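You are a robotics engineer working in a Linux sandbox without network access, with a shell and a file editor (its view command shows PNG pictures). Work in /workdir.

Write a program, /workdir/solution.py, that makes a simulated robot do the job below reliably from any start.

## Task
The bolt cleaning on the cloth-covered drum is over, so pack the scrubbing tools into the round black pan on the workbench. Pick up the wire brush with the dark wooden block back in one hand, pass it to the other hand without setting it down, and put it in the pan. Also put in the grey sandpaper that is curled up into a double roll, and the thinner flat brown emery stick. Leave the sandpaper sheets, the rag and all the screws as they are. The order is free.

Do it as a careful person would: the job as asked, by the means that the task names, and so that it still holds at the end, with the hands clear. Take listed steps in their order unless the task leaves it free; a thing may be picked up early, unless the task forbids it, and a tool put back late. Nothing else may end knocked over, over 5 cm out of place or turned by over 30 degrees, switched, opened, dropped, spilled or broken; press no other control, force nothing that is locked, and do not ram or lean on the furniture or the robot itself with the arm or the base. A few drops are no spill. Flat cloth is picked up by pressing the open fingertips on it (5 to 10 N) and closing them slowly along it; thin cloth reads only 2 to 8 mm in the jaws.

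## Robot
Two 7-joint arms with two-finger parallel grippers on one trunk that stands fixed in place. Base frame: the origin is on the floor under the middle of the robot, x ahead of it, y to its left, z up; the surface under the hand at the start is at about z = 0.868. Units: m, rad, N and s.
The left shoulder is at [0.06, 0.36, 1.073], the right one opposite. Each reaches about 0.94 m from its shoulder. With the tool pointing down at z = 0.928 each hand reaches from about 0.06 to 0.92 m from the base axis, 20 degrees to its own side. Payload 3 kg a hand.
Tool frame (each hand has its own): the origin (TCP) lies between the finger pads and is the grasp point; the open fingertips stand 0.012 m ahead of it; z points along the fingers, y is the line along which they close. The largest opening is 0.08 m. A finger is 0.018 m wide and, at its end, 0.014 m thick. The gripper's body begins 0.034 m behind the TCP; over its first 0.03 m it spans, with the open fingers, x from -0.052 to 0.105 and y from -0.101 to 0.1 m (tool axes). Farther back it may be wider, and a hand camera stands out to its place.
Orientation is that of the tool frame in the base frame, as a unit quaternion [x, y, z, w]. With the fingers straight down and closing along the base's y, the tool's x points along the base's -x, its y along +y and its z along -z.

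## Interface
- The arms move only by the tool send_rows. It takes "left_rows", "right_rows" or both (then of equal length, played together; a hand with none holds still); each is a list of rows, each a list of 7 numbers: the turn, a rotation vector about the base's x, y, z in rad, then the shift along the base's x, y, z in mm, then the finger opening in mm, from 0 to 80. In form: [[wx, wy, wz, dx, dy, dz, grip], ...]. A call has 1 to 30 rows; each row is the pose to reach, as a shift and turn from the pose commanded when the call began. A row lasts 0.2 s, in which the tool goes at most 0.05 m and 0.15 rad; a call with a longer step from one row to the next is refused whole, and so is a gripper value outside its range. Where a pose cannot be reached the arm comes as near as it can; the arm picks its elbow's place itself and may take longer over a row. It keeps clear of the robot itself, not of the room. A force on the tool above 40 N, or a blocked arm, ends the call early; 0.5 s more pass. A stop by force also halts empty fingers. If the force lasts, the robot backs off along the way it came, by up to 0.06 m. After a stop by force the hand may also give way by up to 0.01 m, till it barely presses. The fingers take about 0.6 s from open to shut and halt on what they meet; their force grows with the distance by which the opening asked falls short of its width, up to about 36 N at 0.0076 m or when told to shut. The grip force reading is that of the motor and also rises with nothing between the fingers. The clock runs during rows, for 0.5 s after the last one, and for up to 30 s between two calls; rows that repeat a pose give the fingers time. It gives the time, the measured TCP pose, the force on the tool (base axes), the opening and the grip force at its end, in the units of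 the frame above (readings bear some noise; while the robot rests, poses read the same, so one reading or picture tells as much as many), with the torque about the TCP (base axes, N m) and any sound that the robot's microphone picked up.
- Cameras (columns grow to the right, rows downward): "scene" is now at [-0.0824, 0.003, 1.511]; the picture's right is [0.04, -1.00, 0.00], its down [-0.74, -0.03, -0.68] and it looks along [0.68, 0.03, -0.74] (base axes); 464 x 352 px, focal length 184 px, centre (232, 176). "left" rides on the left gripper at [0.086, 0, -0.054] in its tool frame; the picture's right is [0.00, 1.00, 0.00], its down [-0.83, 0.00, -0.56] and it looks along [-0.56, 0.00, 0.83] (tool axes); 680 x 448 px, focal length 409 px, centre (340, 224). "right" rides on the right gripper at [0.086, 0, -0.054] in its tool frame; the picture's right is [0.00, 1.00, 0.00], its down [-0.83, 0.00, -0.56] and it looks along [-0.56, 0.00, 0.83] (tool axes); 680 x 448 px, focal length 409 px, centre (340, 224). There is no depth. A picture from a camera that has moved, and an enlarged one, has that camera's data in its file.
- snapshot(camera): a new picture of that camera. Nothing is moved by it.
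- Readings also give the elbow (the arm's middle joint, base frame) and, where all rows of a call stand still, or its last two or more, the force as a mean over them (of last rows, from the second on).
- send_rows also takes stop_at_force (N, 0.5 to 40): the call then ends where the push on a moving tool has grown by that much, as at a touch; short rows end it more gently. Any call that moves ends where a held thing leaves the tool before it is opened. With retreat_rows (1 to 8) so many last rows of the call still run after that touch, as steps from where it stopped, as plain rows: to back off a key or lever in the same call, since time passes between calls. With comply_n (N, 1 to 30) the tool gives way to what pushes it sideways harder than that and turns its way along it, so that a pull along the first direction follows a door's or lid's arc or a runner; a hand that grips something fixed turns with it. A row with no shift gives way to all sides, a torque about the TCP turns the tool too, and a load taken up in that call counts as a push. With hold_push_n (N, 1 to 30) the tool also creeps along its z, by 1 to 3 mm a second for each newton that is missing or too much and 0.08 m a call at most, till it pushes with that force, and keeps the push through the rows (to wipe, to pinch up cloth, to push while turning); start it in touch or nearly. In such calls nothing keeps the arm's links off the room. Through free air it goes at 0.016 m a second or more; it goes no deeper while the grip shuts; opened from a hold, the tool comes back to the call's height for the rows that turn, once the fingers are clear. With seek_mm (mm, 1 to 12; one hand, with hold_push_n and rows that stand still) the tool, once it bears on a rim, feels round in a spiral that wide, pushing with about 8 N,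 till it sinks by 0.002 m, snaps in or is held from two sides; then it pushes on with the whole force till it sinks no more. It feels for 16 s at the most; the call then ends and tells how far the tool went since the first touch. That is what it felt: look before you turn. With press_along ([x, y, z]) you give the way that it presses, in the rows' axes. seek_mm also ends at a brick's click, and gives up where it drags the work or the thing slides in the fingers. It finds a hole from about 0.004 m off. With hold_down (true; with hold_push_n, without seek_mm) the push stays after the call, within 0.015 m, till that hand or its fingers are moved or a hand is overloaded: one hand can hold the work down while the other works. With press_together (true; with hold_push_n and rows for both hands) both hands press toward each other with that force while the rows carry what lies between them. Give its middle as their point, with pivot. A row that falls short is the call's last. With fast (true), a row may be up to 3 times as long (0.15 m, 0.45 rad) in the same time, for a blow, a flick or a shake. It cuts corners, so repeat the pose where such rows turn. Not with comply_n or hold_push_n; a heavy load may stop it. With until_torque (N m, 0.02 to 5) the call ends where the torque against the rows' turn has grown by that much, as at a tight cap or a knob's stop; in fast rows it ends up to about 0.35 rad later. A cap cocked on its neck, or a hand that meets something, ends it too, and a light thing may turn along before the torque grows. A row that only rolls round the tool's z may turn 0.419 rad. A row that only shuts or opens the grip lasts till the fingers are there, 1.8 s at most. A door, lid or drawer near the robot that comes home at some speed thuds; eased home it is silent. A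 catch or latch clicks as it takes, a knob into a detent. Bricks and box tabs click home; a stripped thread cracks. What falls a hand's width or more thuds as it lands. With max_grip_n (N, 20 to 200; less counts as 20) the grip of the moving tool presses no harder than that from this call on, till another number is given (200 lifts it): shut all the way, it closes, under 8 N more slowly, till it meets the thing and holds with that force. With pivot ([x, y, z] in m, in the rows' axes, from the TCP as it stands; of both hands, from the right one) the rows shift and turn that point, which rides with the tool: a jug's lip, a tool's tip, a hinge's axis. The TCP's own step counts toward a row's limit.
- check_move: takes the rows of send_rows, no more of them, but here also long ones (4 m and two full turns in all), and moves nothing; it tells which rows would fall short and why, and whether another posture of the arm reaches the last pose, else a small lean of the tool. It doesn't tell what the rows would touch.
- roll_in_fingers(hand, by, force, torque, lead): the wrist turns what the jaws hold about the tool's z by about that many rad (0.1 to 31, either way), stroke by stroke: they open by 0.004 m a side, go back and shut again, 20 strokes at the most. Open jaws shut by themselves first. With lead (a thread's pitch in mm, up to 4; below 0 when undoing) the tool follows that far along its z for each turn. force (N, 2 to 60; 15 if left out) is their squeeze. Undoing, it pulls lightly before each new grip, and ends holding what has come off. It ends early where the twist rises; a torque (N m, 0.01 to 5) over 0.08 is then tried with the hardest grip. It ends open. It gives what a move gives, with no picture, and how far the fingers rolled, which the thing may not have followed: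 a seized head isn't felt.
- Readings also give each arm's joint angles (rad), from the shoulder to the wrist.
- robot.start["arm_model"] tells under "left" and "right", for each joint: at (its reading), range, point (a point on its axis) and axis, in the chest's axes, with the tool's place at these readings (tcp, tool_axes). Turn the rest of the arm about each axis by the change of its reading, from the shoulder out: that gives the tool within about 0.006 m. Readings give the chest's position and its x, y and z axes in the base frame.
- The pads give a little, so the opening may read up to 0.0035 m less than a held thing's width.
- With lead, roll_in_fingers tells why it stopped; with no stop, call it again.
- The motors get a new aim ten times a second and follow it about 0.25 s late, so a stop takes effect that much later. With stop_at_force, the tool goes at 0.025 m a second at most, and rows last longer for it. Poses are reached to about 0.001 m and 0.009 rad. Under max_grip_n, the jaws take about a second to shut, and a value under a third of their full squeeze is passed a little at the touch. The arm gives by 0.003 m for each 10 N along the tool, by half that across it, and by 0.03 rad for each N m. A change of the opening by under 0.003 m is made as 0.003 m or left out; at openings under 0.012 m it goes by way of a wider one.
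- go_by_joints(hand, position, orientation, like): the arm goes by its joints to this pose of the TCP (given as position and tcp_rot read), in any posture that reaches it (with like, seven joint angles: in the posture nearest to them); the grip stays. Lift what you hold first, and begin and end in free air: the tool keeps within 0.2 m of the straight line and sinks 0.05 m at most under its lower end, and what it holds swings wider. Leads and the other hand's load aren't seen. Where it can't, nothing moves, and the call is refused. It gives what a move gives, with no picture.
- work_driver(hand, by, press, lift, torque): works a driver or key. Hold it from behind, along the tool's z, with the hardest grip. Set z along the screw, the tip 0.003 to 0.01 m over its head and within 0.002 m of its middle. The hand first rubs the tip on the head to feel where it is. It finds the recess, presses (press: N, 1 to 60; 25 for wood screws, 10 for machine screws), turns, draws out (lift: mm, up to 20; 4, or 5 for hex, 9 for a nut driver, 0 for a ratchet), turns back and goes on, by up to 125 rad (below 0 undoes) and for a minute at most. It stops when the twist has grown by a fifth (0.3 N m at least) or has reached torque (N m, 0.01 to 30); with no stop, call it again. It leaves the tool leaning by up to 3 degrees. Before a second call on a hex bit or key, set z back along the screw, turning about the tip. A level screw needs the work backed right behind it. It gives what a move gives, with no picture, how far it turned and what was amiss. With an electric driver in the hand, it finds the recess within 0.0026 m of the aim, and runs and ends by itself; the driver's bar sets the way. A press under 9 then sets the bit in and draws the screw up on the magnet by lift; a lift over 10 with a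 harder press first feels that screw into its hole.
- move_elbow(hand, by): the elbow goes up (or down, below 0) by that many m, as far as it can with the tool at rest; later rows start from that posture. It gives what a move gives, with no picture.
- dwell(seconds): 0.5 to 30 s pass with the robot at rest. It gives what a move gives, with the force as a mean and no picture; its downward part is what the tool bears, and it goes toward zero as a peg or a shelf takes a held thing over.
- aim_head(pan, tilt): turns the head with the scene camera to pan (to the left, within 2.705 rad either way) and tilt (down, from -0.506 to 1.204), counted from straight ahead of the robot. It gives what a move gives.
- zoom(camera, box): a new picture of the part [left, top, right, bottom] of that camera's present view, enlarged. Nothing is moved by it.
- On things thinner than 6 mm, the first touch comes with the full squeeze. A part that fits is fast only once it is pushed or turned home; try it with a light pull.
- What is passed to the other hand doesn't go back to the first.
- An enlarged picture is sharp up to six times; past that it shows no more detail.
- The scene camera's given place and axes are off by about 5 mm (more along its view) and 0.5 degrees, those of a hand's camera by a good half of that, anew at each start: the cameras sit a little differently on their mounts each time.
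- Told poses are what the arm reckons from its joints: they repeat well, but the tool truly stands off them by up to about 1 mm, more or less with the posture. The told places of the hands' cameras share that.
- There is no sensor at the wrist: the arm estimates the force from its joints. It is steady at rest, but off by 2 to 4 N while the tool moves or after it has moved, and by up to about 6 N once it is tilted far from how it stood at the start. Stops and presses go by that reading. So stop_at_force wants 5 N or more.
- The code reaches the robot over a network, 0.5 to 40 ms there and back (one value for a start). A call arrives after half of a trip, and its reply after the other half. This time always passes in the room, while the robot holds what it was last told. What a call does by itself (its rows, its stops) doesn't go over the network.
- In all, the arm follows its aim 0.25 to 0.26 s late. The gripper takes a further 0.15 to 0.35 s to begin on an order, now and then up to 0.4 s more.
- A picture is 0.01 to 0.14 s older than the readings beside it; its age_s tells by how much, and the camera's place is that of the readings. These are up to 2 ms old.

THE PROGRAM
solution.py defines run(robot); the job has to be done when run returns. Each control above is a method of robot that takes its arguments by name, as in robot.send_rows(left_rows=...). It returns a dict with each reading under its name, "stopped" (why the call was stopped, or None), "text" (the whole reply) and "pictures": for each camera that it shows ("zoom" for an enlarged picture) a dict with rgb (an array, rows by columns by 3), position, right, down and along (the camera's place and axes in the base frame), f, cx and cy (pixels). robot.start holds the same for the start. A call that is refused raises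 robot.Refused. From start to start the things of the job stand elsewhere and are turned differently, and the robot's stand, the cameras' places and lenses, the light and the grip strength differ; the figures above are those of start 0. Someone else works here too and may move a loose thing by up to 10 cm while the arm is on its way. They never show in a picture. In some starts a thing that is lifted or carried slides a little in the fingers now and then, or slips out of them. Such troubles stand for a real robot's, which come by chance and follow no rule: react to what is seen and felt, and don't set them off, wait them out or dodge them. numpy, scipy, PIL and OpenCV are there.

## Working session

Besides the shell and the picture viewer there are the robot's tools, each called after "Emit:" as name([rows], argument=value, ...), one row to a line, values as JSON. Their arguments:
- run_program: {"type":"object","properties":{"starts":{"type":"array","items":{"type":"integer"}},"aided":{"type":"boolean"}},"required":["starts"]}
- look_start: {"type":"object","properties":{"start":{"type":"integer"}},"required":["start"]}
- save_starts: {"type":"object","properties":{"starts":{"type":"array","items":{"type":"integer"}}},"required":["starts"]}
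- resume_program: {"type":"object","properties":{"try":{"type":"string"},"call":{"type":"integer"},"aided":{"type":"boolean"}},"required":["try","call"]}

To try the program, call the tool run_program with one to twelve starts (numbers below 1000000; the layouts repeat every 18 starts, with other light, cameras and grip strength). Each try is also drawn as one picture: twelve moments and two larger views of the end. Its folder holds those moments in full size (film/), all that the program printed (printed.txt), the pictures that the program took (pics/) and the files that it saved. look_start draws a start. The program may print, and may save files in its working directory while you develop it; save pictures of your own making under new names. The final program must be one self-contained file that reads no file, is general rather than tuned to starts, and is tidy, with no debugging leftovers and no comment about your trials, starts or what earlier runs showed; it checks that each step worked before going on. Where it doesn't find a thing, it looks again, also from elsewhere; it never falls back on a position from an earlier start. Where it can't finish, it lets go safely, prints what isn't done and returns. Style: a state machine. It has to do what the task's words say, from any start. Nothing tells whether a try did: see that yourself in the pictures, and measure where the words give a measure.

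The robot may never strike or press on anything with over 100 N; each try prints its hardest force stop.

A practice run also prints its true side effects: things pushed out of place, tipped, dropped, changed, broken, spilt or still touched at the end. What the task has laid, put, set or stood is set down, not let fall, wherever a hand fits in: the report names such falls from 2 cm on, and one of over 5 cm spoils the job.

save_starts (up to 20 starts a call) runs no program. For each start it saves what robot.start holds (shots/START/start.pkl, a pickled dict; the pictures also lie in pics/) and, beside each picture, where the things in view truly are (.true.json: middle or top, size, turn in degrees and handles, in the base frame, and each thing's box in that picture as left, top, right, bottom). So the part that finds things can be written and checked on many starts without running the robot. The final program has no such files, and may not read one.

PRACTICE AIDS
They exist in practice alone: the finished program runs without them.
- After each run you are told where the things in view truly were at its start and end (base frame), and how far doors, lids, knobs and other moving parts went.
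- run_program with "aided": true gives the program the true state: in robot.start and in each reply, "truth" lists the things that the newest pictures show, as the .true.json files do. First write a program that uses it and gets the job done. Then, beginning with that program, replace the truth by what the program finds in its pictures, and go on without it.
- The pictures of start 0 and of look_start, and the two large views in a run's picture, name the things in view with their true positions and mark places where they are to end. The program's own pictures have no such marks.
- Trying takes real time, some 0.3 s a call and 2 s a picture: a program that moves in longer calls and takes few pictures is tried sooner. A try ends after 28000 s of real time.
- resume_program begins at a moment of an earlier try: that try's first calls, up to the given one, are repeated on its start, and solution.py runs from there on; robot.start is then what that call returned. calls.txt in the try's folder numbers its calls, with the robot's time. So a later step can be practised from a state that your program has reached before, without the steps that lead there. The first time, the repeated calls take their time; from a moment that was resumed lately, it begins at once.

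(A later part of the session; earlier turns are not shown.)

```bash
cd /workdir && echo == 327; sed -n '/STATE GRASP wire/,$p' runs/026_start327/log.txt | grep -v "match\|SEE" | head -44 | cut -c1-210; echo == 330; sed -n '/INJECT/,$p' runs/026_start330/log.txt | grep -v "match\|SEE [ebs]\| n[0-9]* .*gap 0.0[78]" | sed 's/q \[[^]]*\]//' | cut -c1-130 | head -120
```

```text
== 327
STATE GRASP wire brush
   grasp right [ 0.8314 -0.1148  0.906 ] along 14 pitch -13 sign 1 open 75 cost 1.9 lean 0 head 0.0
  #51 t96.9 r n11 [0.8315, -0.1147, 0.9106] q [0.2, 0.9, 0.1, 1.1, 0.0, 0.9, -0.6] F [-1.6, 0.6, -0.2] gap 0.0749 0.0 
  #52 t98.0 r n3 [0.8314, -0.1143, 0.9063] q [0.2, 0.9, 0.1, 1.1, 0.0, 0.9, -0.6] F [-1.8, 0.8, 0.3] gap 0.0749 0.1 
  #53 t99.8 r n1 [0.8313, -0.1144, 0.9062] q [0.2, 0.9, 0.1, 1.1, 0.0, 0.9, -0.6] F [-1.9, 0.6, 0.3] gap 0.0515 35.1 
  #54 t100.7 r n2 [0.8313, -0.1144, 0.9062] q [0.2, 0.9, 0.1, 1.1, 0.0, 0.9, -0.6] F [-1.9, 0.6, 0.3] gap 0.0515 35.2 
STATE LIFT wire brush
  #55 t102.0 r n4 [0.8317, -0.1144, 0.9359] q [0.2, 0.9, 0.1, 1.1, 0.0, 1.0, -0.6] F [-1.2, -0.4, 0.1] gap 0.0515 35.3 
      inhand right [-45.  -0.  11.] tilt 88 dyaw -0 tall 50
  #56 t102.9 r n2 [0.8311, -0.1145, 0.9831] q [0.2, 0.9, 0.1, 1.0, 0.0, 1.0, -0.6] F [-1.0, 0.6, -0.1] gap 0.0515 34.7 
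      inhand right [-44.   0.  11.] tilt 88 dyaw -0 tall 50
STATE SHOW wire brush
  #57 t105.3 l n13 [0.6423, 0.3529, 1.1002] q [-1.3, 0.4, 1.2, 1.9, 0.6, 1.3, -0.4] F [1.4, -0.3, 0.1] gap 0.0799 0.1 STOP stopped in row 10 (left hand): the arm was blocked; the commanded pose is now the measu
  #57 t105.3 r n13 [0.7413, 0.0256, 1.0585] q [0.5, 0.7, -0.0, 1.2, -0.1, 1.1, 0.4] F [-2.3, 2.4, 0.9] gap 0.0512 33.0 STOP stopped in row 10 (left hand): the arm was blocked; the commanded pose is now the meas
      TEXT ['the left forearm leant on something, up to 45 N', 'stops so far: 1']
      inhand right [-45.   0.  12.] tilt 90 dyaw 0 tall 50
PRINT show: stopped in row 10 (left hand): the arm was blocked; the commanded pose is now the measured one
STATE RECOVER wire brush
      inhand right [-45.  -0.  12.] tilt 90 dyaw 0 tall 50
  #58 move_elbow {'hand': 'left', 'by': 0.3} [-1.3  0.4  1.2  1.9  0.6  1.3 -0.4] -> [-0.9  0.3  0.7  1.9  0.8  1.4 -0.5] None
STATE SHOW wire brush
  #59 t108.4 l n5 [0.6844, 0.2494, 1.0635] q [-0.8, 0.6, 0.8, 1.8, 1.2, 1.4, -0.7] F [0.3, 2.0, 0.4] gap 0.0799 0.1 
  #59 t108.4 r n5 [0.7214, 0.0569, 1.0755] q [0.6, 0.7, -0.1, 1.1, -0.1, 1.2, 0.6] F [-0.7, 1.0, -0.4] gap 0.0512 33.3 
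      TEXT ['stops so far: 1']
      inhand right [-45.  -1.  12.] tilt 90 dyaw 0 tall 48
  #60 PIC v16_SHOW_l
    MEASURE wire brush  [-47.   0.  -2.] -0
STATE PASS wire brush
  #61 t112.0 l n14 [0.734, 0.1719, 1.0631] q [-0.6, 0.8, 0.8, 1.6, 1.2, 1.3, -0.6] F [0.1, 2.1, 0.5] gap 0.0799 0.1 
  #61 t112.0 r n14 [0.6739, 0.0418, 1.0627] q [-0.3, 0.6, 0.8, 1.8, 1.8, 0.8, -0.9] F [-2.0, -1.9, -0.4] gap 0.0512 33.4 
      TEXT ['stops so far: 1']
      inhand right [ 1. -0. -1.] tilt 0 dyaw -0 tall 52
  #62 t112.9 l n2 [0.7348, 0.122, 1.0628] q [-0.5, 0.8, 0.8, 1.6, 1.2, 1.2, -0.6] F [0.5, 1.7, -0.1] gap 0.0799 0.2 
      TEXT ['stops so far: 1']
      inhand right [ 1. -0. -1.] tilt 1 dyaw -0 tall 52
  #63 t115.4 l n10 [0.734, 0.0719, 1.0629] q [-0.5, 0.8, 0.8, 1.6, 1.2, 1.1, -0.6] F [1.8, 0.6, 1.1] gap 0.0799 0.0 
      TEXT ['stops so far: 1']
      inhand right [ 1. -0. -1.] tilt 1 dyaw -0 tall 52
  #64 t117.2 l n1 [0.734, 0.0723, 1.0625] q [-0.5, 0.8, 0.8, 1.6, 1.2, 1.1, -0.6] F [1.0, 0.7, 0.8] gap 0.0512 35.0 
      TEXT ['stops so far: 1']
  #65 t118.1 l n2 [0.7341, 0.0723, 1.0626] q [-0.5, 0.8, 0.8, 1.6, 1.2, 1.1, -0.6] F [1.1, 0.7, 0.7] gap 0.0512 34.4 
      TEXT ['stops so far: 1']
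  #66 t119.2 r n1 [0.6738, 0.0421, 1.0629] q [-0.3, 0.6, 0.8, 1.8, 1.8, 0.8, -0.9] F [-1.0, -1.8, 0.6] gap 0.0799 0.1 
      TEXT ['stops so far: 1']
== 330
INJECT drop wire brush LIFT at [-0.1   -0.318  0.092]
  #60 t109.1 r n1 [0.7256, -0.2029, 0.9591]  F [1.2, 2.0, -2.9] gap 0.0514 24.8 
      inhand right [-3.  0.  1.] tilt 88 dyaw -0 tall 50
  #61 t110.4 r n2 [0.7254, -0.2029, 0.9594]  F [0.0, 1.2, -1.5] gap 0.0634 0.0 
      inhand right [ -7. -55.  45.] tilt 176 dyaw 12 tall 63
  #62 t113.4 r n8 [0.7253, -0.2029, 0.9593]  F [-0.1, 1.2, -1.6] gap 0.0 20.1 
      inhand right [ -7. -55.  45.] tilt 176 dyaw 12 tall 63
PRINT lift: the wire brush left the right hand
STATE RECOVER wire brush
  #63 t114.7 r n1 [0.7253, -0.2029, 0.9593]  F [-0.1, 1.3, -1.5] gap 0.0646 0.1 
  #64 t115.4 r n1 [0.725, -0.2029, 0.9829]  F [0.8, 1.8, -0.9] gap 0.0646 0.1 
STATE CHOOSE wire brush
  #66 PIC v17_CHOOSE_r
    SEE wire brush [ 0.6992 -0.1513] yaw 24 b 2 err [4. 2.]
STATE APPROACH wire brush
  #68 PIC v18_APPROACH_r
    SEE wire brush [ 0.6992 -0.1513] yaw 23 b 2 err [4. 2.]
  #70 PIC v19_APPROACH_r
    SEE wire brush [ 0.7021 -0.1478] yaw 24 b 2 err [7. 5.]
STATE GRASP wire brush
   grasp right [ 0.6883 -0.1538  0.906 ] along -15 pitch -0 sign -1 open 75 cost 3.3 lean 0 head 0.0
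  #73 t134.4 r n1 [0.6884, -0.1529, 0.9059]  F [1.4, 3.3, -1.3] gap 0.0474 26.2 
  #74 t135.3 r n2 [0.6884, -0.1529, 0.9059]  F [1.3, 3.3, -1.4] gap 0.0474 26.3 
STATE LIFT wire brush
  #75 t136.6 r n4 [0.6887, -0.1531, 0.9363]  F [0.4, 2.1, -3.6] gap 0.0474 26.0 
      inhand right [ 8. -1. -8.] tilt 176 dyaw -1 tall 64
  #76 t137.5 r n2 [0.6886, -0.1534, 0.9836]  F [0.4, 2.9, -1.8] gap 0.0474 25.5 
      inhand right [ 8. -0. -7.] tilt 176 dyaw -1 tall 64
STATE SHOW wire brush
  #77 t141.5 r n17 [0.6132, -0.0722, 1.076]  F [-0.5, 1.5, -1.2] gap 0.0474 26.2 
      inhand right [ 8. -1. -8.] tilt 175 dyaw -1 tall 65
  #78 PIC v20_SHOW_l
    MEASURE wire brush  [-3.  0.  7.] -4
STATE PASS wire brush
PRINT pass: the other hand finds no hold on the brush
STATE RECOVER wire brush
      inhand right [ 5. -1. -1.] tilt 175 dyaw -1 tall 65
STATE SHOW wire brush
  #80 t143.9 r n3 [0.6171, -0.0717, 1.0703]  F [-0.1, 2.4, -2.2] gap 0.0474 26.0 
      inhand right [ 5. -0. -2.] tilt 179 dyaw -1 tall 53
  #81 PIC v21_SHOW_l
    MEASURE wire brush  [0. 0. 1.] -0
STATE PASS wire brush
PRINT pass: the other hand finds no hold on the brush
STATE RECOVER wire brush
      inhand right [ 5. -0.  0.] tilt 179 dyaw -1 tall 52
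STATE SHOW wire brush
  #83 t146.2 r n3 [0.6168, -0.0712, 1.0688]  F [-1.2, 2.8, -1.8] gap 0.0474 26.2 
      inhand right [ 5. -1.  0.] tilt 179 dyaw -1 tall 52
  #84 PIC v22_SHOW_l
    MEASURE wire brush  [ 0.  0. -1.] -1
STATE PASS wire brush
PRINT pass: the other hand finds no hold on the brush
STATE RECOVER wire brush
      inhand right [ 5. -1. -0.] tilt 179 dyaw -1 tall 52
STATE PUT_BACK wire brush
      inhand right [ 5. -1. -0.] tilt 179 dyaw -1 tall 52
  #87 t152.7 r n6 [0.6924, -0.1521, 0.9844]  F [0.2, 2.8, -0.6] gap 0.0474 25.8 
      inhand right [ 5. -0. -1.] tilt 179 dyaw -1 tall 51
  #88 t156.8 r n17 [0.6925, -0.1521, 0.9058]  F [0.9, 1.1, 2.9] gap 0.0474 25.7 STOP stopped in row 17 (right hand): the force on 
      inhand right [ 5. -0. -1.] tilt 176 dyaw -1 tall 64
  #89 t157.7 r n1 [0.6921, -0.1522, 0.9055]  F [1.1, 1.1, 0.3] gap 0.0613 0.0 
  #90 t159.0 r n4 [0.6923, -0.1527, 0.9827]  F [-0.5, 2.0, -1.1] gap 0.0613 0.1 
STATE CHOOSE wire brush
STATE APPROACH wire brush
  #92 PIC v23_APPROACH_r
    SEE wire brush [ 0.6989 -0.1502] yaw 24 b 2 err [ 1. -0.]
  #94 PIC v24_APPROACH_r
    SEE wire brush [ 0.6991 -0.1486] yaw 23 b 2 err [1. 1.]
STATE GRASP wire brush
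   grasp right [ 0.6852 -0.1544  0.906 ] along -15 pitch -0 sign -1 open 75 cost 3.3 lean 0 head 0.0
  #97 t168.4 r n1 [0.6849, -0.1544, 0.9061]  F [-0.3, 2.5, 0.8] gap 0.0474 26.7 
  #98 t169.4 r n2 [0.6849, -0.1544, 0.9061]  F [-0.2, 2.4, 0.8] gap 0.0474 26.1 
STATE LIFT wire brush
  #99 t170.7 r n4 [0.6848, -0.1545, 0.9361]  F [-0.3, 2.2, -2.8] gap 0.0474 26.4 
      inhand right [ 2. -1. -7.] tilt 176 dyaw 0 tall 64
  #100 t171.6 r n2 [0.6853, -0.1549, 0.9822]  F [1.5, 2.1, -3.0] gap 0.0474 26.2 
      inhand right [ 2. -0. -8.] tilt 176 dyaw 0 tall 64
STATE SHOW wire brush
  #101 t175.5 r n17 [0.6136, -0.0722, 1.0762]  F [-1.2, 2.3, -1.9] gap 0.0474 25.7 
      inhand right [ 2. -0. -7.] tilt 176 dyaw -0 tall 65
  #102 PIC v25_SHOW_l
    MEASURE wire brush  [-45.   0.   4.] -5
STATE PASS wire brush
  #103 t178.9 r n13 [0.6601, -0.0703, 1.0634]  F [-1.9, 1.5, -2.9] gap 0.0474 26.0 
      inhand right [-42.  -0.  -4.] tilt 89 dyaw 1 tall 49
      inhand right [-43.  -1.  -4.] tilt 89 dyaw 1 tall 50
      inhand right [-43.  -1.  -4.] tilt 89 dyaw 1 tall 49
  #106 t184.2 l n1 [0.6262, -0.0567, 1.0626]  F [-0.7, -1.1, 2.7] gap 0.0481 26.1 
  #107 t185.1 l n2 [0.6262, -0.0567, 1.0626]  F [-0.7, -1.2, 2.7] gap 0.0481 25.6 
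      inhand left [-42.   0. -11.] tilt 89 dyaw 1 tall 50
      inhand left [-42.   0. -11.] tilt 89 dyaw 1 tall 50
STATE SHOW wire brush
  #110 t191.8 l n14 [0.6289, -0.0691, 1.0768]  F [0.8, 1.6, -0.3] gap 0.048 25.7 
      inhand left [-41.   1. -11.] tilt 1 dyaw -0 tall 53
  #111 PIC v26_SHOW_r
    MEASURE wire brush same [-0.  0. -0.] 0
STATE CARRY wire brush
      inhand left [-42.   1. -11.] tilt 1 dyaw -0 tall 52
  #113 t201.8 l n30 [0.7406, -0.0933, 0.9965]  F [0.2, 0.2, 1.4] gap 0.048 26.2 
      inhand left [-42.   1. -11.] tilt 5 dyaw 0 tall 62
  #114 t204.5 l n11 [0.8258, 0.1138, 0.9911]  F [1.0, -0.7, 1.3] gap 0.048 25.9 
      inhand left [-42.   0. -11.] tilt 1 dyaw 0 tall 53
  #115 PIC v27_CARRY_l
    PANCHECK 0.97 0.47 [-1. -4.]
STATE SET_DOWN wire brush
   placing [0.8256 0.1146 0.9162] roll 0 gap 7 cost 5.2
  #116 t205.5 l n2 [0.8253, 0.1151, 0.977]  F [1.3, -0.1, 1.2] gap 0.048 26.0 
      inhand left [-42.   0. -11.] tilt 1 dyaw 0 tall 53
  #117 t208.2 l n11 [0.8251, 0.115, 0.9246]  F [0.1, -0.9, 3.9] gap 0.048 26.4 
      inhand left [-41.  -0. -19.] tilt 12 dyaw 0 tall 85
  #118 t209.9 l n10 [0.8259, 0.1149, 0.9186]  F [1.1, -0.5, 2.7] gap 0.048 26.4 STOP stopped in row 6 (left hand): the force on th
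      inhand left [-41.  -0. -22.] tilt 15 dyaw 0 tall 94
  #119 t211.1 l n1 [0.8257, 0.115, 0.9185]  F [0.2, 0.6, 2.3] gap 0.0619 0.0 
  #120 t212.2 l n3 [0.8255, 0.115, 0.9828]  F [0.5, 0.3, 1.6] gap 0.0619 0.0 
STATE INSPECT wire brush
  #122 PIC v28_INSPECT_l
  #124 PIC v29_INSPECT_l
  #126 PIC v30_INSPECT_l
  #128 PIC v31_INSPECT_l
```

```bash
cd /workdir && cat build.sh && wc -l dev/p*.py && cat dev/p0_head.py dev/p1_geo.py dev/p2_vision.py
```

```text
#!/bin/bash
cd /workdir/dev
case $1 in
 truth) cat p0_head.py p1_geo.py p3_plan.py p4_arms.py p5_job.py hook_log.py hook_truth.py;;
 dev) cat p0_head.py p1_geo.py p2_vision.py p3_plan.py p4_arms.py p5_job.py hook_log.py ${2:+$2};;
 final) cat p0_head.py p1_geo.py p2_vision.py p3_plan.py p4_arms.py p5_job.py;;
esac > ../solution.py
python3 -m py_compile ../solution.py
   92 dev/p0_head.py
  143 dev/p1_geo.py
  411 dev/p2_vision.py
  401 dev/p3_plan.py
  160 dev/p4_arms.py
  435 dev/p5_job.py
 1642 total
"""Pack the wire brush, the sandpaper roll and the emery stick into the black pan.

The roll and the stick are set down along the two sides of the pan. The brush is then
picked up, passed between the facing hands and set down in the lane left between them.
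Lengths are in m and angles in rad; a pose is a 4 x 4 matrix in the base frame.
"""
from collections import Counter
from dataclasses import astuple, dataclass, replace
from enum import Enum, IntEnum, auto

import cv2
import numpy as np
from scipy import ndimage
from scipy.spatial.transform import Rotation


# ---------------------------------------------------------------- the things

BENCH_Z = 0.868
CLOTH_Z = BENCH_Z + 0.001
CLUTTER_Z = BENCH_Z + 0.035
PAN_FLOOR_Z = BENCH_Z + 0.004
PAN_RIM_Z = BENCH_Z + 0.066
PAN_FLOOR_RADIUS = 0.088
PAN_RIM_RADIUS = 0.105
BLOCK_THICKNESS = 0.022
BRISTLE_SPAN = (-0.080, 0.028)


@dataclass(frozen=True)
class Kind:
    name: str
    length: float
    width: float
    height: float
    squeeze: float = 0
    held_gap: tuple = ()


ROLL = Kind("sandpaper roll", 0.123, 0.029, 0.017, 20, (0.010, 0.034))
STICK = Kind("emery stick", 0.102, 0.017, 0.009, 20, (0.005, 0.023))
BRUSH = Kind("wire brush", 0.170, 0.051, 0.048, 200, (0.016, 0.060))
PAN = Kind("black pan", 2 * PAN_RIM_RADIUS, 2 * PAN_RIM_RADIUS, PAN_RIM_Z - BENCH_Z)
KINDS = (STICK, ROLL, BRUSH)


class Bristles(IntEnum):
    """Where the brush's bristles point, seen along it towards its bare end, which is its own +x."""
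    NONE, LEFT, RIGHT, UP, DOWN = 0, 1, -1, 2, -2

    @property
    def side(self):
        return int(self) if abs(self) == 1 else 0

    @property
    def roll(self):
        return np.arctan2(int(self / 2), self.side)


@dataclass(frozen=True, eq=False)
class Spot:
    """A thing at rest on something of height base."""
    kind: Kind
    xy: np.ndarray
    yaw: float
    base: float = CLOTH_Z
    bristles: Bristles = Bristles.NONE

    @property
    def pose(self):
        return make_pose([*self.xy, self.base + self.kind.height / 2], turn_about("z", self.yaw))

    def is_near(self, other, distance, angle):
        turn = wrap(self.yaw - other.yaw, 2 * np.pi if self.bristles.side else np.pi)
        apart = np.linalg.norm(self.local(other.xy) / [1.5, 1])
        same_lie = self.bristles is other.bristles and abs(self.base - other.base) < distance
        return same_lie and apart < distance and abs(turn) < angle

    def local(self, points):
        """The x and y of points in the thing's own axes."""
        return (points[..., :2] - self.xy) @ turn_about("z", self.yaw)[:2, :2]


def footprint(kind, bristles):
    """The rectangles (x0, x1, y0, y1) that a thing covers, in its own axes."""
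    x, y = kind.length / 2, kind.width / 2
    if not bristles.side:
        return [(-x, x, -y, y)]
    back, face, tips = bristles.side * np.array([-y, BLOCK_THICKNESS - y, y])
    return [(-x, x, *sorted((back, face))), (*BRISTLE_SPAN, *sorted((face, tips)))]


# ---------------------------------------------------------------- geometry and the arms' build

HANDS = ("left", "right")
OTHER = {"left": "right", "right": "left"}
SIDE = {"left": 1, "right": -1}
SHOULDER = {hand: np.array([0.06, 0.36 * SIDE[hand], 1.073]) for hand in HANDS}
UPPER_ARM, FOREARM, WRIST_OFFSET, TOOL_LENGTH = 0.3266, 0.3928, 0.088, 0.207
TWIST_MIDDLE, TWIST_HALF_RANGE = -0.785, 2.862
MAX_OPENING = 0.08
FINGER_TIP, FINGER_WIDTH, FINGER_THICKNESS = 0.012, 0.018, 0.014
CAMERA_PLACE = np.array([0.086, 0.0, -0.054])
CAMERA_LEAN = np.radians(34)
UP = np.array([0.0, 0.0, 1.0])


def unit(vectors):
    return vectors / np.maximum(np.linalg.norm(vectors, axis=-1, keepdims=True), 1e-9)


def dot(a, b):
    return np.sum(a * b, axis=-1)


def wrap(angle, period=2 * np.pi):
    return (angle + period / 2) % period - period / 2


def heading(angle):
    return np.stack([np.cos(angle), np.sin(angle)], axis=-1)


def combinations(*ranges):
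    """Every combination of the values, as one flat array for each range."""
    return [grid.ravel() for grid in np.meshgrid(*ranges, indexing="ij")]


def lattice(xs, ys, zs):
    return np.stack(combinations(xs, ys, zs), axis=-1).astype(float)


def turn_about(axis, angle):
    turn = np.asarray(angle, float)[..., None] * np.eye(3)["xyz".index(axis)]
    return Rotation.from_rotvec(turn).as_matrix()


def make_pose(position, rotation=np.eye(3)):
    position = np.asarray(position, float)
    pose = np.zeros((*np.broadcast_shapes(position.shape[:-1], rotation.shape[:-2]), 4, 4))
    pose[..., :3, :3], pose[..., :3, 3], pose[..., 3, 3] = rotation, position, 1
    return pose


def tool_rotation(yaw, pitch=0.0, roll=0.0):
    """Fingers down; at yaw 0 the camera is on the robot's side, and pitch raises its side."""
    return turn_about("z", yaw) @ turn_about("y", np.pi + pitch) @ turn_about("x", roll)


def raised(pose, height):
    return make_pose(np.asarray(height)[..., None] * UP) @ pose


def shifted(pose, xy):
    return make_pose([*xy, 0]) @ pose


def at_height(pose, z):
    return raised(pose, z - pose[..., 2, 3])


def backed_off(pose, distance):
    return pose @ make_pose([0, 0, -distance])


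def transform(pose, points):
    return points @ np.swapaxes(pose[..., :3, :3], -1, -2) + pose[..., None, :3, 3]


def difference(a, b):
    """The distance and the angle between two poses."""
    turn = Rotation.from_matrix(a[:3, :3] @ b[:3, :3].T)
    return np.linalg.norm(a[:3, 3] - b[:3, 3]), turn.magnitude()


def azimuth(hand, xy):
    return np.arctan2(xy[1] - SHOULDER[hand][1], xy[0] - SHOULDER[hand][0])


def posture(hand, poses):
    """The shoulder-to-wrist distance and the last joint's angle of an elbow-up arm."""
    x, z = poses[..., :3, 0], poses[..., :3, 2]
    flange = poses[..., :3, 3] - TOOL_LENGTH * z - SHOULDER[hand]
    forearm = flange
    for _ in range(3):
        outward = unit(forearm - dot(forearm, z)[..., None] * z)
        wrist = flange - WRIST_OFFSET * outward
        stretch, line = np.linalg.norm(wrist, axis=-1), unit(wrist)
        cosine = (stretch ** 2 + FOREARM ** 2 - UPPER_ARM ** 2) / (2 * stretch * FOREARM)
        droop = 0.7 * np.arccos(np.clip(cosine, -1, 1))[..., None]
        forearm = line * np.cos(droop) - unit(UP - line[..., 2:] * line) * np.sin(droop)
    twist = -SIDE[hand] * np.arctan2(dot(np.cross(outward, -x), z), dot(outward, -x))
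    return stretch, TWIST_MIDDLE + wrap(twist - TWIST_MIDDLE)


def elbow_swivel(hand, pose, elbow):
    """How far the elbow is swung from its highest place, about the line from shoulder to wrist."""
    line = unit(pose[:3, 3] - TOOL_LENGTH * pose[:3, 2] - SHOULDER[hand])
    upper_arm = np.asarray(elbow) - SHOULDER[hand]
    return np.arccos(np.clip(unit(upper_arm - (upper_arm @ line) * line) @ unit(UP - line[2] * line), -1, 1))


def excess(value, limit, scale):
    return (np.maximum(value - limit, 0) / scale) ** 2


def strain(hand, poses):
    """A cost for poses near the arm's limits; infinite beyond them."""
    stretch, twist = posture(hand, poses)
    spare = TWIST_HALF_RANGE - np.abs(twist - TWIST_MIDDLE)
    cost = excess(stretch, 0.685, 0.015) + excess(-stretch, -0.36, 0.04) + excess(-spare, -0.5, 0.2)
    return np.where((stretch > 0.714) | (spare < 0.1), np.inf, cost)


FINGERTIP_POINTS = lattice([-FINGER_WIDTH / 2, FINGER_WIDTH / 2], [0, FINGER_THICKNESS], [FINGER_TIP])
FINGER_POINTS = np.vstack([FINGERTIP_POINTS, lattice([-0.010, 0.010], [0.026], [-0.024])])
BODY_POINTS = np.vstack([
    lattice([-0.018, 0, 0.018], np.linspace(-0.093, 0.093, 25), [-0.034]),
    lattice([-0.021, 0, 0.021], [-0.101, 0.101], [-0.044]),
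    lattice([-0.052, -0.044, -0.036, -0.028], [-0.017, 0, 0.017], [-0.044]),
    lattice([0.082, 0.090, 0.098, 0.106], [-0.013, 0.013], [-0.049]),
    lattice(np.linspace(0.035, 0.075, 6), [0], [-0.068]),
])


def on_fingers(points, opening):
    """Points of the shut finger at +y, on both fingers at an opening or at each of an array of them."""
    moved = points + np.asarray(opening)[..., None, None] * np.array([0, 0.5, 0])
    return np.concatenate([moved, moved * [1, -1, 1]], axis=-2)


def lowest(points):
    return points[..., 2].min(axis=-1)


# ---------------------------------------------------------------- pictures

PAD_FACE_X = 0.0112
USUAL_PAD_LIGHT = 4.28
TONE_SOFTNESS = np.float32([0.12, 0.02, 0.02, 0.015])
OUTLINE_POINTS = 64


def mirrored(points):
    """Points of the finger at +y together with their twins on the other finger."""
    return np.vstack([points, points * [1, -1, 1]])


def offsets(steps, count):
    """A grid of three-part offsets, count steps either way."""
    return lattice(*(np.arange(-count, count + 1) * step if step else [0] for step in steps))


class View:
    """A picture and its camera. The channels of its tones are the logarithms of lightness,
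    of red over green and of green over blue, and the roughness."""

    def __init__(self, picture):
        self.position = np.array(picture["position"], float)
        self.axes = np.array([picture["right"], picture["down"], picture["along"]], float)
        self.focal, self.centre = picture["f"], np.array([picture["cx"], picture["cy"]]) - 0.5
        rgb = cv2.GaussianBlur(np.asarray(picture["rgb"], np.float32), (0, 0), 1.0)
        red, green, blue = cv2.split(np.log(rgb + 4))
        light = (red + green + blue) / 3
        detail = np.abs(light - cv2.medianBlur(light, 5)) + np.abs(light - cv2.GaussianBlur(light, (0, 0), 2.0))
        rough = cv2.medianBlur(np.minimum(detail * 1000, 255).astype(np.uint8), 13).astype(np.float32) / 1000
        self.tones = cv2.merge([light, red - green, green - blue, rough])
        self.visible = np.ones(light.shape, np.float32)
        self._likeness = {}

    def project(self, points):
        local = (points - self.position) @ self.axes.T
        return (self.centre + self.focal * local[..., :2] / np.maximum(local[..., 2:], 0.005)).astype(np.float32)

    def sample(self, image, points):
        """The image's values at a two-axis array of points; 0 outside the picture."""
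        return cv2.remap(image, self.project(points), None, cv2.INTER_LINEAR)

    def along_sight(self, pose, z):
        """The pose moved to a height along its line of sight."""
        ray = pose[:3, 3] - self.position
        return make_pose(self.position + ray * (z - self.position[2]) / ray[2], pose[:3, :3])

    def hide(self, solid, margin=6):
        """Leave whatever is behind a convex solid out of account."""
        hull = cv2.convexHull(self.project(solid)).round().astype(np.int32)
        cv2.fillConvexPoly(self.visible, hull, 0)
        cv2.polylines(self.visible, [hull], True, 0, 2 * margin)

    def likeness(self, colour):
        """For each pixel, how well it has the colour, from 0 to 1."""
        if colour not in self._likeness:
            low, high = np.float32(astuple(colour)).T
            off = (self.tones - np.clip(self.tones, low, high)) / TONE_SOFTNESS
            self._likeness[colour] = np.exp(-0.5 * np.minimum(np.einsum("ijk,ijk->ij", off, off), 40))
        return self._likeness[colour]

    def outline(self, solid):
        """Evenly spaced points on a convex solid's outline, and the way outward from each."""
        corners = solid[cv2.convexHull(self.project(solid), returnPoints=False)[:, 0]]
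        sides = np.roll(corners, -1, axis=0) - corners
        outward = np.cross(sides, unit(corners + sides / 2 - self.position))
        ends = np.cumsum([0, *np.linalg.norm(outward, axis=-1)])
        place = np.interp((np.arange(OUTLINE_POINTS) + 0.5) / OUTLINE_POINTS * ends[-1], ends, range(len(ends)))
        side = place.astype(int)
        return corners[side] + (place - side)[:, None] * sides[side], unit(outward)[side]


class HandCamera:
    """Corrects a hand camera's place and colours by the finger pads in its pictures."""

    def __init__(self, picture, tool, gap):
        view = View(picture)
        self.mount_error = self._find_mount_error(view, tool, gap)
        view.position += tool[:3, :3] @ self.mount_error
        self.cast = self._pad_tone(view, tool, gap)[1:3]

    @staticmethod
    def _find_mount_error(view, tool, gap):
        """The camera's shift, in tool axes, that puts the pads' outer edges where they are seen."""
        side = lattice([PAD_FACE_X], [gap / 2 + 0.0078], np.linspace(-0.0064, 0.0056, 8))
        slope = [PAD_FACE_X, gap / 2 + 0.0067, -0.0074] - np.linspace(0.0005, 0.004, 5)[:, None] * [0, 1, 1]
        edges = mirrored(np.vstack([side, slope]))
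        to_white = mirrored(unit(np.repeat([[0, 1, 0], [0, 1, -1]], [len(side), len(slope)], axis=0)))
        error, light = np.zeros(3), view.tones[..., 0] - USUAL_PAD_LIGHT - 0.5
        for step in (0.0016, 0.0006, 0.0002):
            errors = error + offsets([step] * 3, 8)
            contrast = sum(np.sign(reach) * view.sample(light, transform(tool, edges + reach * to_white - errors[:, None]))
                           for reach in (step, -step, 0.0004, -0.0004))
            error = errors[np.argmax(contrast.mean(axis=-1))]
        return error

    @staticmethod
    def _pad_tone(view, tool, gap):
        points = mirrored(lattice([PAD_FACE_X], gap / 2 + np.array([0.003, 0.005]), np.linspace(-0.005, 0.005, 6)))
        return np.median(view.sample(view.tones, transform(tool, points)[None])[0], axis=0)

    def view(self, picture, tool, gap):
        view = View(picture)
        view.position += tool[:3, :3] @ self.mount_error
        view.tones -= np.float32([(self._pad_tone(view, tool, gap)[0] + USUAL_PAD_LIGHT) / 2, *self.cast, 0])
        finger = np.vstack([lattice([-PAD_FACE_X, PAD_FACE_X], gap / 2 + np.array([-0.002, thickness]), [z])
                            for thickness, z in ((0.013, 0.008), (0.028, -0.03))])
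        for side in (-1, 1):
            view.hide(transform(tool, finger * [1, side, 1]))
        return view


# ---------------------------------------------------------------- finding things

MAP_CELL = 0.004
MAP_REACH = 0.46
SURE_MATCH = 0.57
FAIR_MATCH = 0.45


@dataclass(frozen=True)
class Colour:
    """The range of a surface in each channel of a view's tones, relative to the finger pads."""
    light: tuple
    red: tuple
    yellow: tuple
    rough: tuple = (0, 1)


GREY_GRIT = Colour((0.00, 0.90), (0.03, 0.19), (-0.09, -0.03))
BROWN_GRIT = Colour((-0.15, 0.50), (0.10, 0.25), (-0.055, -0.005))
BRUSH_BROWN = Colour((-1.60, 0.30), (0.08, 0.21), (0.04, 0.19))
DARK_WOOD = Colour((-1.30, 0.25), (0.075, 0.21), (0.04, 0.19), (0, 0.065))
WIRE = Colour((-1.60, 0.90), (0.06, 0.21), (0.03, 0.17), (0.075, 1))
PAN_BLACK = Colour((-1.50, 0.36), (-0.03, 0.02), (-0.075, -0.01))
CLOTH_BLUE = Colour((-0.90, 0.15), (-0.11, -0.05), (-0.20, -0.12))
CLOTH_GOLD = Colour((-0.30, 0.60), (0.05, 0.30), (0.12, 0.60))
BENCH_WOOD = Colour((-0.30, 0.80), (0.03, 0.08), (0.05, 0.10), (0, 0.04))
MEAN_REDNESS = {ROLL: (0.03, 0.12), STICK: (0.145, 0.25)}


def rod(length, width, height):
    """The corners of a bar with round sides."""
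    y, z = heading(np.radians(np.arange(15, 360, 30))).T * height / 2
    section = np.column_stack([np.zeros(len(y)), y + np.sign(y) * (width - height) / 2, z])
    return np.vstack([section + [end * length / 2, 0, 0] for end in (-1, 1)])


BRUSH_BACK, BRUSH_FACE = -BRUSH.width / 2, BLOCK_THICKNESS - BRUSH.width / 2
BLOCK = np.vstack([lattice([-0.085, 0.085], [BRUSH_BACK + 0.003, BRUSH_FACE], [-0.0235, 0.0235]),
                   lattice([-0.082, 0.082], [BRUSH_BACK], [-0.020, 0.020])])
TUFT = lattice(BRISTLE_SPAN, [BRUSH_FACE, BRUSH_FACE + 0.025], [-0.019, 0.019])
RIM = np.column_stack([PAN_RIM_RADIUS * heading(np.radians(np.arange(0, 360, 7.5))), np.zeros(48)]) * 0.985
PARTS = {ROLL: [(GREY_GRIT, rod(0.119, 0.026, 0.014))], STICK: [(BROWN_GRIT, rod(0.100, 0.017, 0.009))],
         BRUSH: [(DARK_WOOD, BLOCK), (WIRE, TUFT)], PAN: [(PAN_BLACK, RIM)]}
UPTURNED_BRUSH = [(BRUSH_BROWN, BLOCK), (WIRE, TUFT * [1, 1, 1.15])]
BRUSH_SAG, UPTURNED_RISE = 0.07, 0.008


@dataclass(frozen=True, eq=False)
class Match:
    """How well a thing's outline fits a picture at a pose, and what share of it is in sight."""
    pose: np.ndarray
    score: float
    share: float

    @property
    def merit(self):
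        return self.score * self.share ** 0.2


def slide_on_top(pose, x, y, turn):
    """The pose moved along and across its own x and turned, all on the level."""
    along = pose[:3, 0]
    shift = x[:, None] * along + y[:, None] * np.cross(UP, along)
    return make_pose(pose[:3, 3] + shift, turn_about("z", turn) @ pose[:3, :3])


def slide_in_fingers(pose, x, z, turn):
    """The pose moved and turned in its own x-z plane."""
    return pose @ make_pose(np.column_stack([x, np.zeros(len(x)), z]), turn_about("y", turn))


def outline_scores(view, parts, pose, poses, band):
    """For poses near pose: how much more each part has its colour just inside its outline
    than just outside, summed over the share of the outline that is in sight; and that share."""
    eye = (view.position - pose[:3, 3]) @ pose[:3, :3]
    moves, covers, contrasts, sights = poses @ np.linalg.inv(pose), [], [], []
    for colour, solid in sorted(parts, key=lambda part: np.linalg.norm((part[1].mean(axis=0) - eye)[1:])):
        points, outward = view.outline(transform(pose, solid))
        free = np.ones(len(points), bool)
        for cover in covers:
            free &= ((points - band * outward - view.position) @ cover.T > 0).any(axis=-1)
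        covers.append(outward)
        for reach in (band, band / 2.5) if free.any() else ():
            inner, outer = (transform(moves, points[free] + way * reach * outward[free]) for way in (-1, 1))
            likeness = view.likeness(colour)
            contrasts.append(view.sample(likeness, inner) - view.sample(likeness, outer))
            sights.append(view.sample(view.visible, inner) * view.sample(view.visible, outer))
    sight = np.hstack(sights)
    return (np.hstack(contrasts) * sight).mean(axis=-1), sight.mean(axis=-1)


def fit(view, parts, pose, steps, slide=slide_on_top, bands=(0.007, 0.005, 0.004)):
    """The best match near pose, searched on ever finer grids."""
    for level, band in enumerate(bands):
        grid = offsets(np.array(steps) / 2.8 ** level, 3)
        poses = slide(pose, *grid.T)
        contrast, share = outline_scores(view, parts, pose, poses, band)
        best = np.argmax(contrast / (share + 0.1) - np.abs(grid) @ [0.3, 0.3, 0.01])
        pose = poses[best]
    return Match(pose, contrast[best] / max(share[best], 0.05), share[best])


def candidates(view, kind, colour, solid, count=3):
    """Rough level poses at which a map of the colour looks most like that solid part of a thing."""
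    z = CLOTH_Z + kind.height - 0.004
    cells = np.arange(-MAP_REACH, MAP_REACH, MAP_CELL)
    points = lattice(view.position[0] + cells, view.position[1] + cells, [z]).reshape(len(cells), -1, 3)
    colour_map = view.sample(cv2.blur(view.likeness(colour) * view.visible, (3, 3)), points)
    cells = np.arange(-32, 33) * MAP_CELL
    around = lattice(cells, cells, [0]).reshape(len(cells), -1, 3)
    yaws, responses = [0.0] if kind is PAN else np.radians(np.arange(0, 180, 7.5)), []
    for yaw in yaws:
        if kind is PAN:
            beyond = np.linalg.norm(around, axis=-1) - PAN_RIM_RADIUS
        else:
            beyond = (np.abs(around @ turn_about("z", yaw)) - np.ptp(solid, axis=0) / 2)[..., :2].max(axis=-1)
        spare = 0.012 if kind is BRUSH else 0.002
        inner, outer = (beyond < 0) & (beyond > -0.03), (beyond > spare) & (beyond < spare + 0.012)
        responses.append(cv2.filter2D(colour_map, -1, np.float32(inner / inner.sum() - outer / outer.sum())))
    best = np.max(responses, axis=0)
    peaks = np.argwhere((best == ndimage.maximum_filter(best, 15)) & (best > 0.25))
    peaks = sorted(map(tuple, peaks), key=lambda cell: -best[cell])[:count]
    return [make_pose(points[cell], turn_about("z", yaws[np.argmax([r[cell] for r in responses])])) for cell in peaks]


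def yaw_of(pose):
    return np.arctan2(pose[1, 0], pose[0, 0])


def spot_of(kind, pose, **lie):
    return Spot(kind, pose[:2, 3], yaw_of(pose), **lie)


def brush_parts(bristles):
    return UPTURNED_BRUSH if bristles is Bristles.UP else PARTS[BRUSH]


def match_brush(view, rough, lies):
    """The best match of the brush, among those ways to lie, with its block near a rough pose."""
    def best(options, steps, bands):
        found = [(fit(view, brush_parts(bristles), pose, steps, bands=bands), bristles) for pose, bristles in options]
        return max(found, key=lambda pair: pair[0].merit)

    def lying(bristles, yaw):
        rotation = turn_about("z", yaw) @ turn_about("x", bristles.roll - BRUSH_SAG * bristles.side)
        pose = make_pose(rough[:3, 3] - rotation @ BLOCK.mean(axis=0), rotation)
        return at_height(pose, CLOTH_Z + BRUSH.height / 2 + UPTURNED_RISE * (bristles is Bristles.UP)), bristles

    match, bristles = best([lying(lie, yaw_of(rough) + flip) for lie in lies for flip in (0, np.pi)],
                           (0.008, 0.005, 0.04), (0.008, 0.006))
    end_for_end = match.pose @ make_pose([sum(BRISTLE_SPAN), 0, 0], turn_about("y", np.pi))
    match, bristles = best([(match.pose, bristles), (end_for_end, Bristles(-bristles.side or bristles))],
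                           (0.004, 0.001, 0.01), (0.006, 0.005))
    return match, spot_of(BRUSH, match.pose, bristles=bristles)


def grit_likeness(view):
    return np.maximum(view.likeness(GREY_GRIT), view.likeness(BROWN_GRIT))


def has_own_redness(view, kind, pose):
    points = transform(pose, lattice(np.linspace(-0.45, 0.45, 24) * kind.length,
                                     np.array([-0.3, -0.2, 0.2, 0.3]) * kind.width, [0]))[None]
    weight = view.sample(view.visible * grit_likeness(view), points)
    redness = (view.sample(view.tones, points)[..., 1] * weight).sum() / max(weight.sum(), 1)
    return MEAN_REDNESS[kind][0] < redness < MEAN_REDNESS[kind][1]


def rod_matches(view, kind, rough, pan):
    """The matches of a rod near a rough pose: at the level of the bench, and perched on the pan's rim."""
    for base in (CLOTH_Z, PAN_RIM_Z) if pan else (CLOTH_Z,):
        pose = view.along_sight(rough, base + kind.height / 2)
        if base == CLOTH_Z or abs(np.linalg.norm(pose[:2, 3] - pan.xy) - 0.9 * PAN_RIM_RADIUS) < 0.015:
            match = fit(view, PARTS[kind], pose, (0.006, 0.003, 0.04), bands=(0.007, 0.006, 0.005))
            if has_own_redness(view, kind, match.pose):
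                yield match, spot_of(kind, match.pose, base=base)


def matches(view, kind, known=None, pan=None):
    """The matches of a thing in a view, each with its spot, the best first; known is where it was seen before."""
    starts = candidates(view, kind, *PARTS[kind][0])
    if known is not None:
        starts.append(known.pose @ make_pose(BLOCK.mean(axis=0) * known.bristles.side))
    if kind is PAN:
        found = [fit(view, PARTS[PAN], at_height(pose, PAN_RIM_Z), (0.005, 0.005, 0)) for pose in starts]
        found = [(match, spot_of(PAN, match.pose)) for match in found]
    elif kind is BRUSH:
        found = [match_brush(view, pose, list(Bristles)[1:]) for pose in starts]
        found += [match_brush(view, pose, [Bristles.UP])
                  for pose in candidates(view, BRUSH, BRUSH_BROWN, BLOCK[:, [0, 2, 1]], count=2)]
    else:
        found = [pair for pose in starts for pair in rod_matches(view, kind, pose, pan)]
    return sorted(found, key=lambda pair: -pair[0].merit)


def is_believable(match, spot, known):
    """A poorer match will do where the thing was seen before."""
    if known is not None and spot.is_near(known, 0.015, 0.15) and match.share > 0.25:
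        needed = FAIR_MATCH
    elif match.share > (0.3 if spot.kind is PAN else 0.85):
        needed = SURE_MATCH
    else:
        return False
    if spot.kind is PAN:
        needed += 0.25 * (1 - match.share)
    elif spot.kind is BRUSH:
        needed += 0.05 if spot.bristles is Bristles.DOWN else -0.05
    return match.score > needed


def pan_offset(view, xy):
    """How far from xy the pan stands, by the part of its rim that a close view shows; infinite if it shows none."""
    match = fit(view, PARTS[PAN], make_pose([*xy, PAN_RIM_Z]), (0.005, 0.005, 0))
    return np.linalg.norm(match.pose[:2, 3] - xy) if match.share > 0.06 and match.score > 0.35 else np.inf


def held_solids(hold):
    return [solid @ turn_about("x", hold.bristles.roll).T for _, solid in PARTS[hold.kind]]


def clutter(view):
    """A function that tells how far sets of points lie on things other than the cloth or the bench."""
    grounds = (CLOTH_BLUE, CLOTH_GOLD, BENCH_WOOD)
    other = cv2.medianBlur(np.uint8(255 - 255 * np.max([view.likeness(colour) for colour in grounds], axis=0)), 9)
    other = cv2.dilate(other, np.ones((7, 7), np.uint8)) / np.float32(255) * view.visible
    return lambda points: view.sample(other, points).mean(axis=-1)


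def lies_on_cloth(view, spot):
    points = transform(spot.pose, lattice(np.linspace(-0.07, 0.07, 15), [-0.03, -0.02, 0.02, 0.03], [0]))[None]
    cloth = np.maximum(view.likeness(CLOTH_BLUE), view.likeness(CLOTH_GOLD)) * view.visible
    return view.sample(cloth, points).sum() > 0.4 * view.sample(view.visible, points).sum()


def cloth_change(before, after, xy):
    """How much the pattern on the cloth around xy differs between two views, from 0 to about 1."""
    cells = np.arange(-0.12, 0.12, 0.0015)
    points = lattice(xy[0] + cells, xy[1] + cells, [CLOTH_Z]).reshape(len(cells), -1, 3)
    blue = np.float32(before.sample(before.likeness(CLOTH_BLUE), points) > 0.5)
    cloth = cv2.morphologyEx(cv2.medianBlur(blue, 5), cv2.MORPH_CLOSE, np.ones((17, 17)))
    sight = cloth * before.sample(before.visible, points) * after.sample(after.visible, points)
    a, b = (cv2.GaussianBlur(view.sample(view.likeness(CLOTH_GOLD), points) * sight, (0, 0), 1.5)
            for view in (before, after))
    return np.abs(a - b).sum() / (a.sum() + b.sum() + 60)


class Eyes:
    """Finds the things with the hand cameras."""

    def __init__(self, robot, arms):
        self.robot, self.arms, self.glimpses = robot, arms, {}
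        self.cameras = {hand: HandCamera(robot.start["pictures"][hand], arms.pose(hand), arms.gap(hand))
                        for hand in HANDS}

    def view(self, hand, picture=None):
        picture = picture or self.robot.snapshot(camera=hand)["pictures"][hand]
        tool, hold = self.arms.pose(hand), self.arms.holds.get(hand)
        view = self.cameras[hand].view(picture, tool, self.arms.gap(hand))
        if hold is not None:
            for solid in held_solids(hold):
                view.hide(transform(tool @ hold.pose, solid), margin=14)
        return view

    def find(self, view, known):
        """The spots of the things at rest in a view, by kind. Doubtful sightings go into glimpses."""
        found, self.glimpses, held = {}, {}, [hold.kind for hold in self.arms.holds.values()]
        for kind in (kind for kind in (PAN, *KINDS) if kind not in held):
            for match, spot in matches(view, kind, known.get(kind), found.get(PAN, known.get(PAN))):
                if is_believable(match, spot, known.get(kind)):
                    found.setdefault(kind, spot)
                elif match.merit > FAIR_MATCH and match.share > 0.3:
                    self.glimpses.setdefault(kind, spot.xy)
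        return found

    def measure_brush(self, hold):
        """The hold on the brush as the other hand's camera sees it."""
        view, tool = self.view(OTHER[hold.hand]), self.arms.pose(hold.hand)
        block, bristles = held_solids(hold)
        parts = [(BRUSH_BROWN, block)] if hold.bristles.side else [(DARK_WOOD, block), (WIRE, bristles)]
        match = max((fit(view, parts, pose, (0.012, 0.006, 0.07), slide_in_fingers, (0.01, 0.006, 0.004))
                     for pose in slide_in_fingers(tool @ hold.pose, *offsets((0, 0, 0.4), 1).T)),
                    key=lambda match: match.score)
        return replace(hold, pose=np.linalg.inv(tool) @ match.pose) if match.score > FAIR_MATCH else hold

    def measure_rod(self, hold, view):
        """The hold on the roll or the stick, from where it is seen to end in its own hand's view."""
        kind, reaches = hold.kind, np.arange(-0.02, hold.kind.length, 0.001)
        points = lattice(hold.sign * reaches, np.array([-0.3, -0.2, 0.2, 0.3]) * kind.width, [0.3 * kind.height])
        points = transform(self.arms.pose(hold.hand) @ hold.pose, points).reshape(len(reaches), -1, 3)
        in_picture = view.sample(np.ones_like(view.visible), points).min(axis=-1)
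        grit = view.sample(grit_likeness(view), points).mean(axis=-1)
        end = np.argmax(np.cumsum((grit - 0.4) * in_picture))
        slide = reaches[end] - kind.length / 2
        if abs(slide) < 0.008 or grit[:end + 1].sum() < 10 or (slide < 0 and not in_picture[end:end + 4].all()):
            return hold
        return replace(hold, pose=hold.pose @ make_pose([hold.sign * slide, 0, 0]))
```

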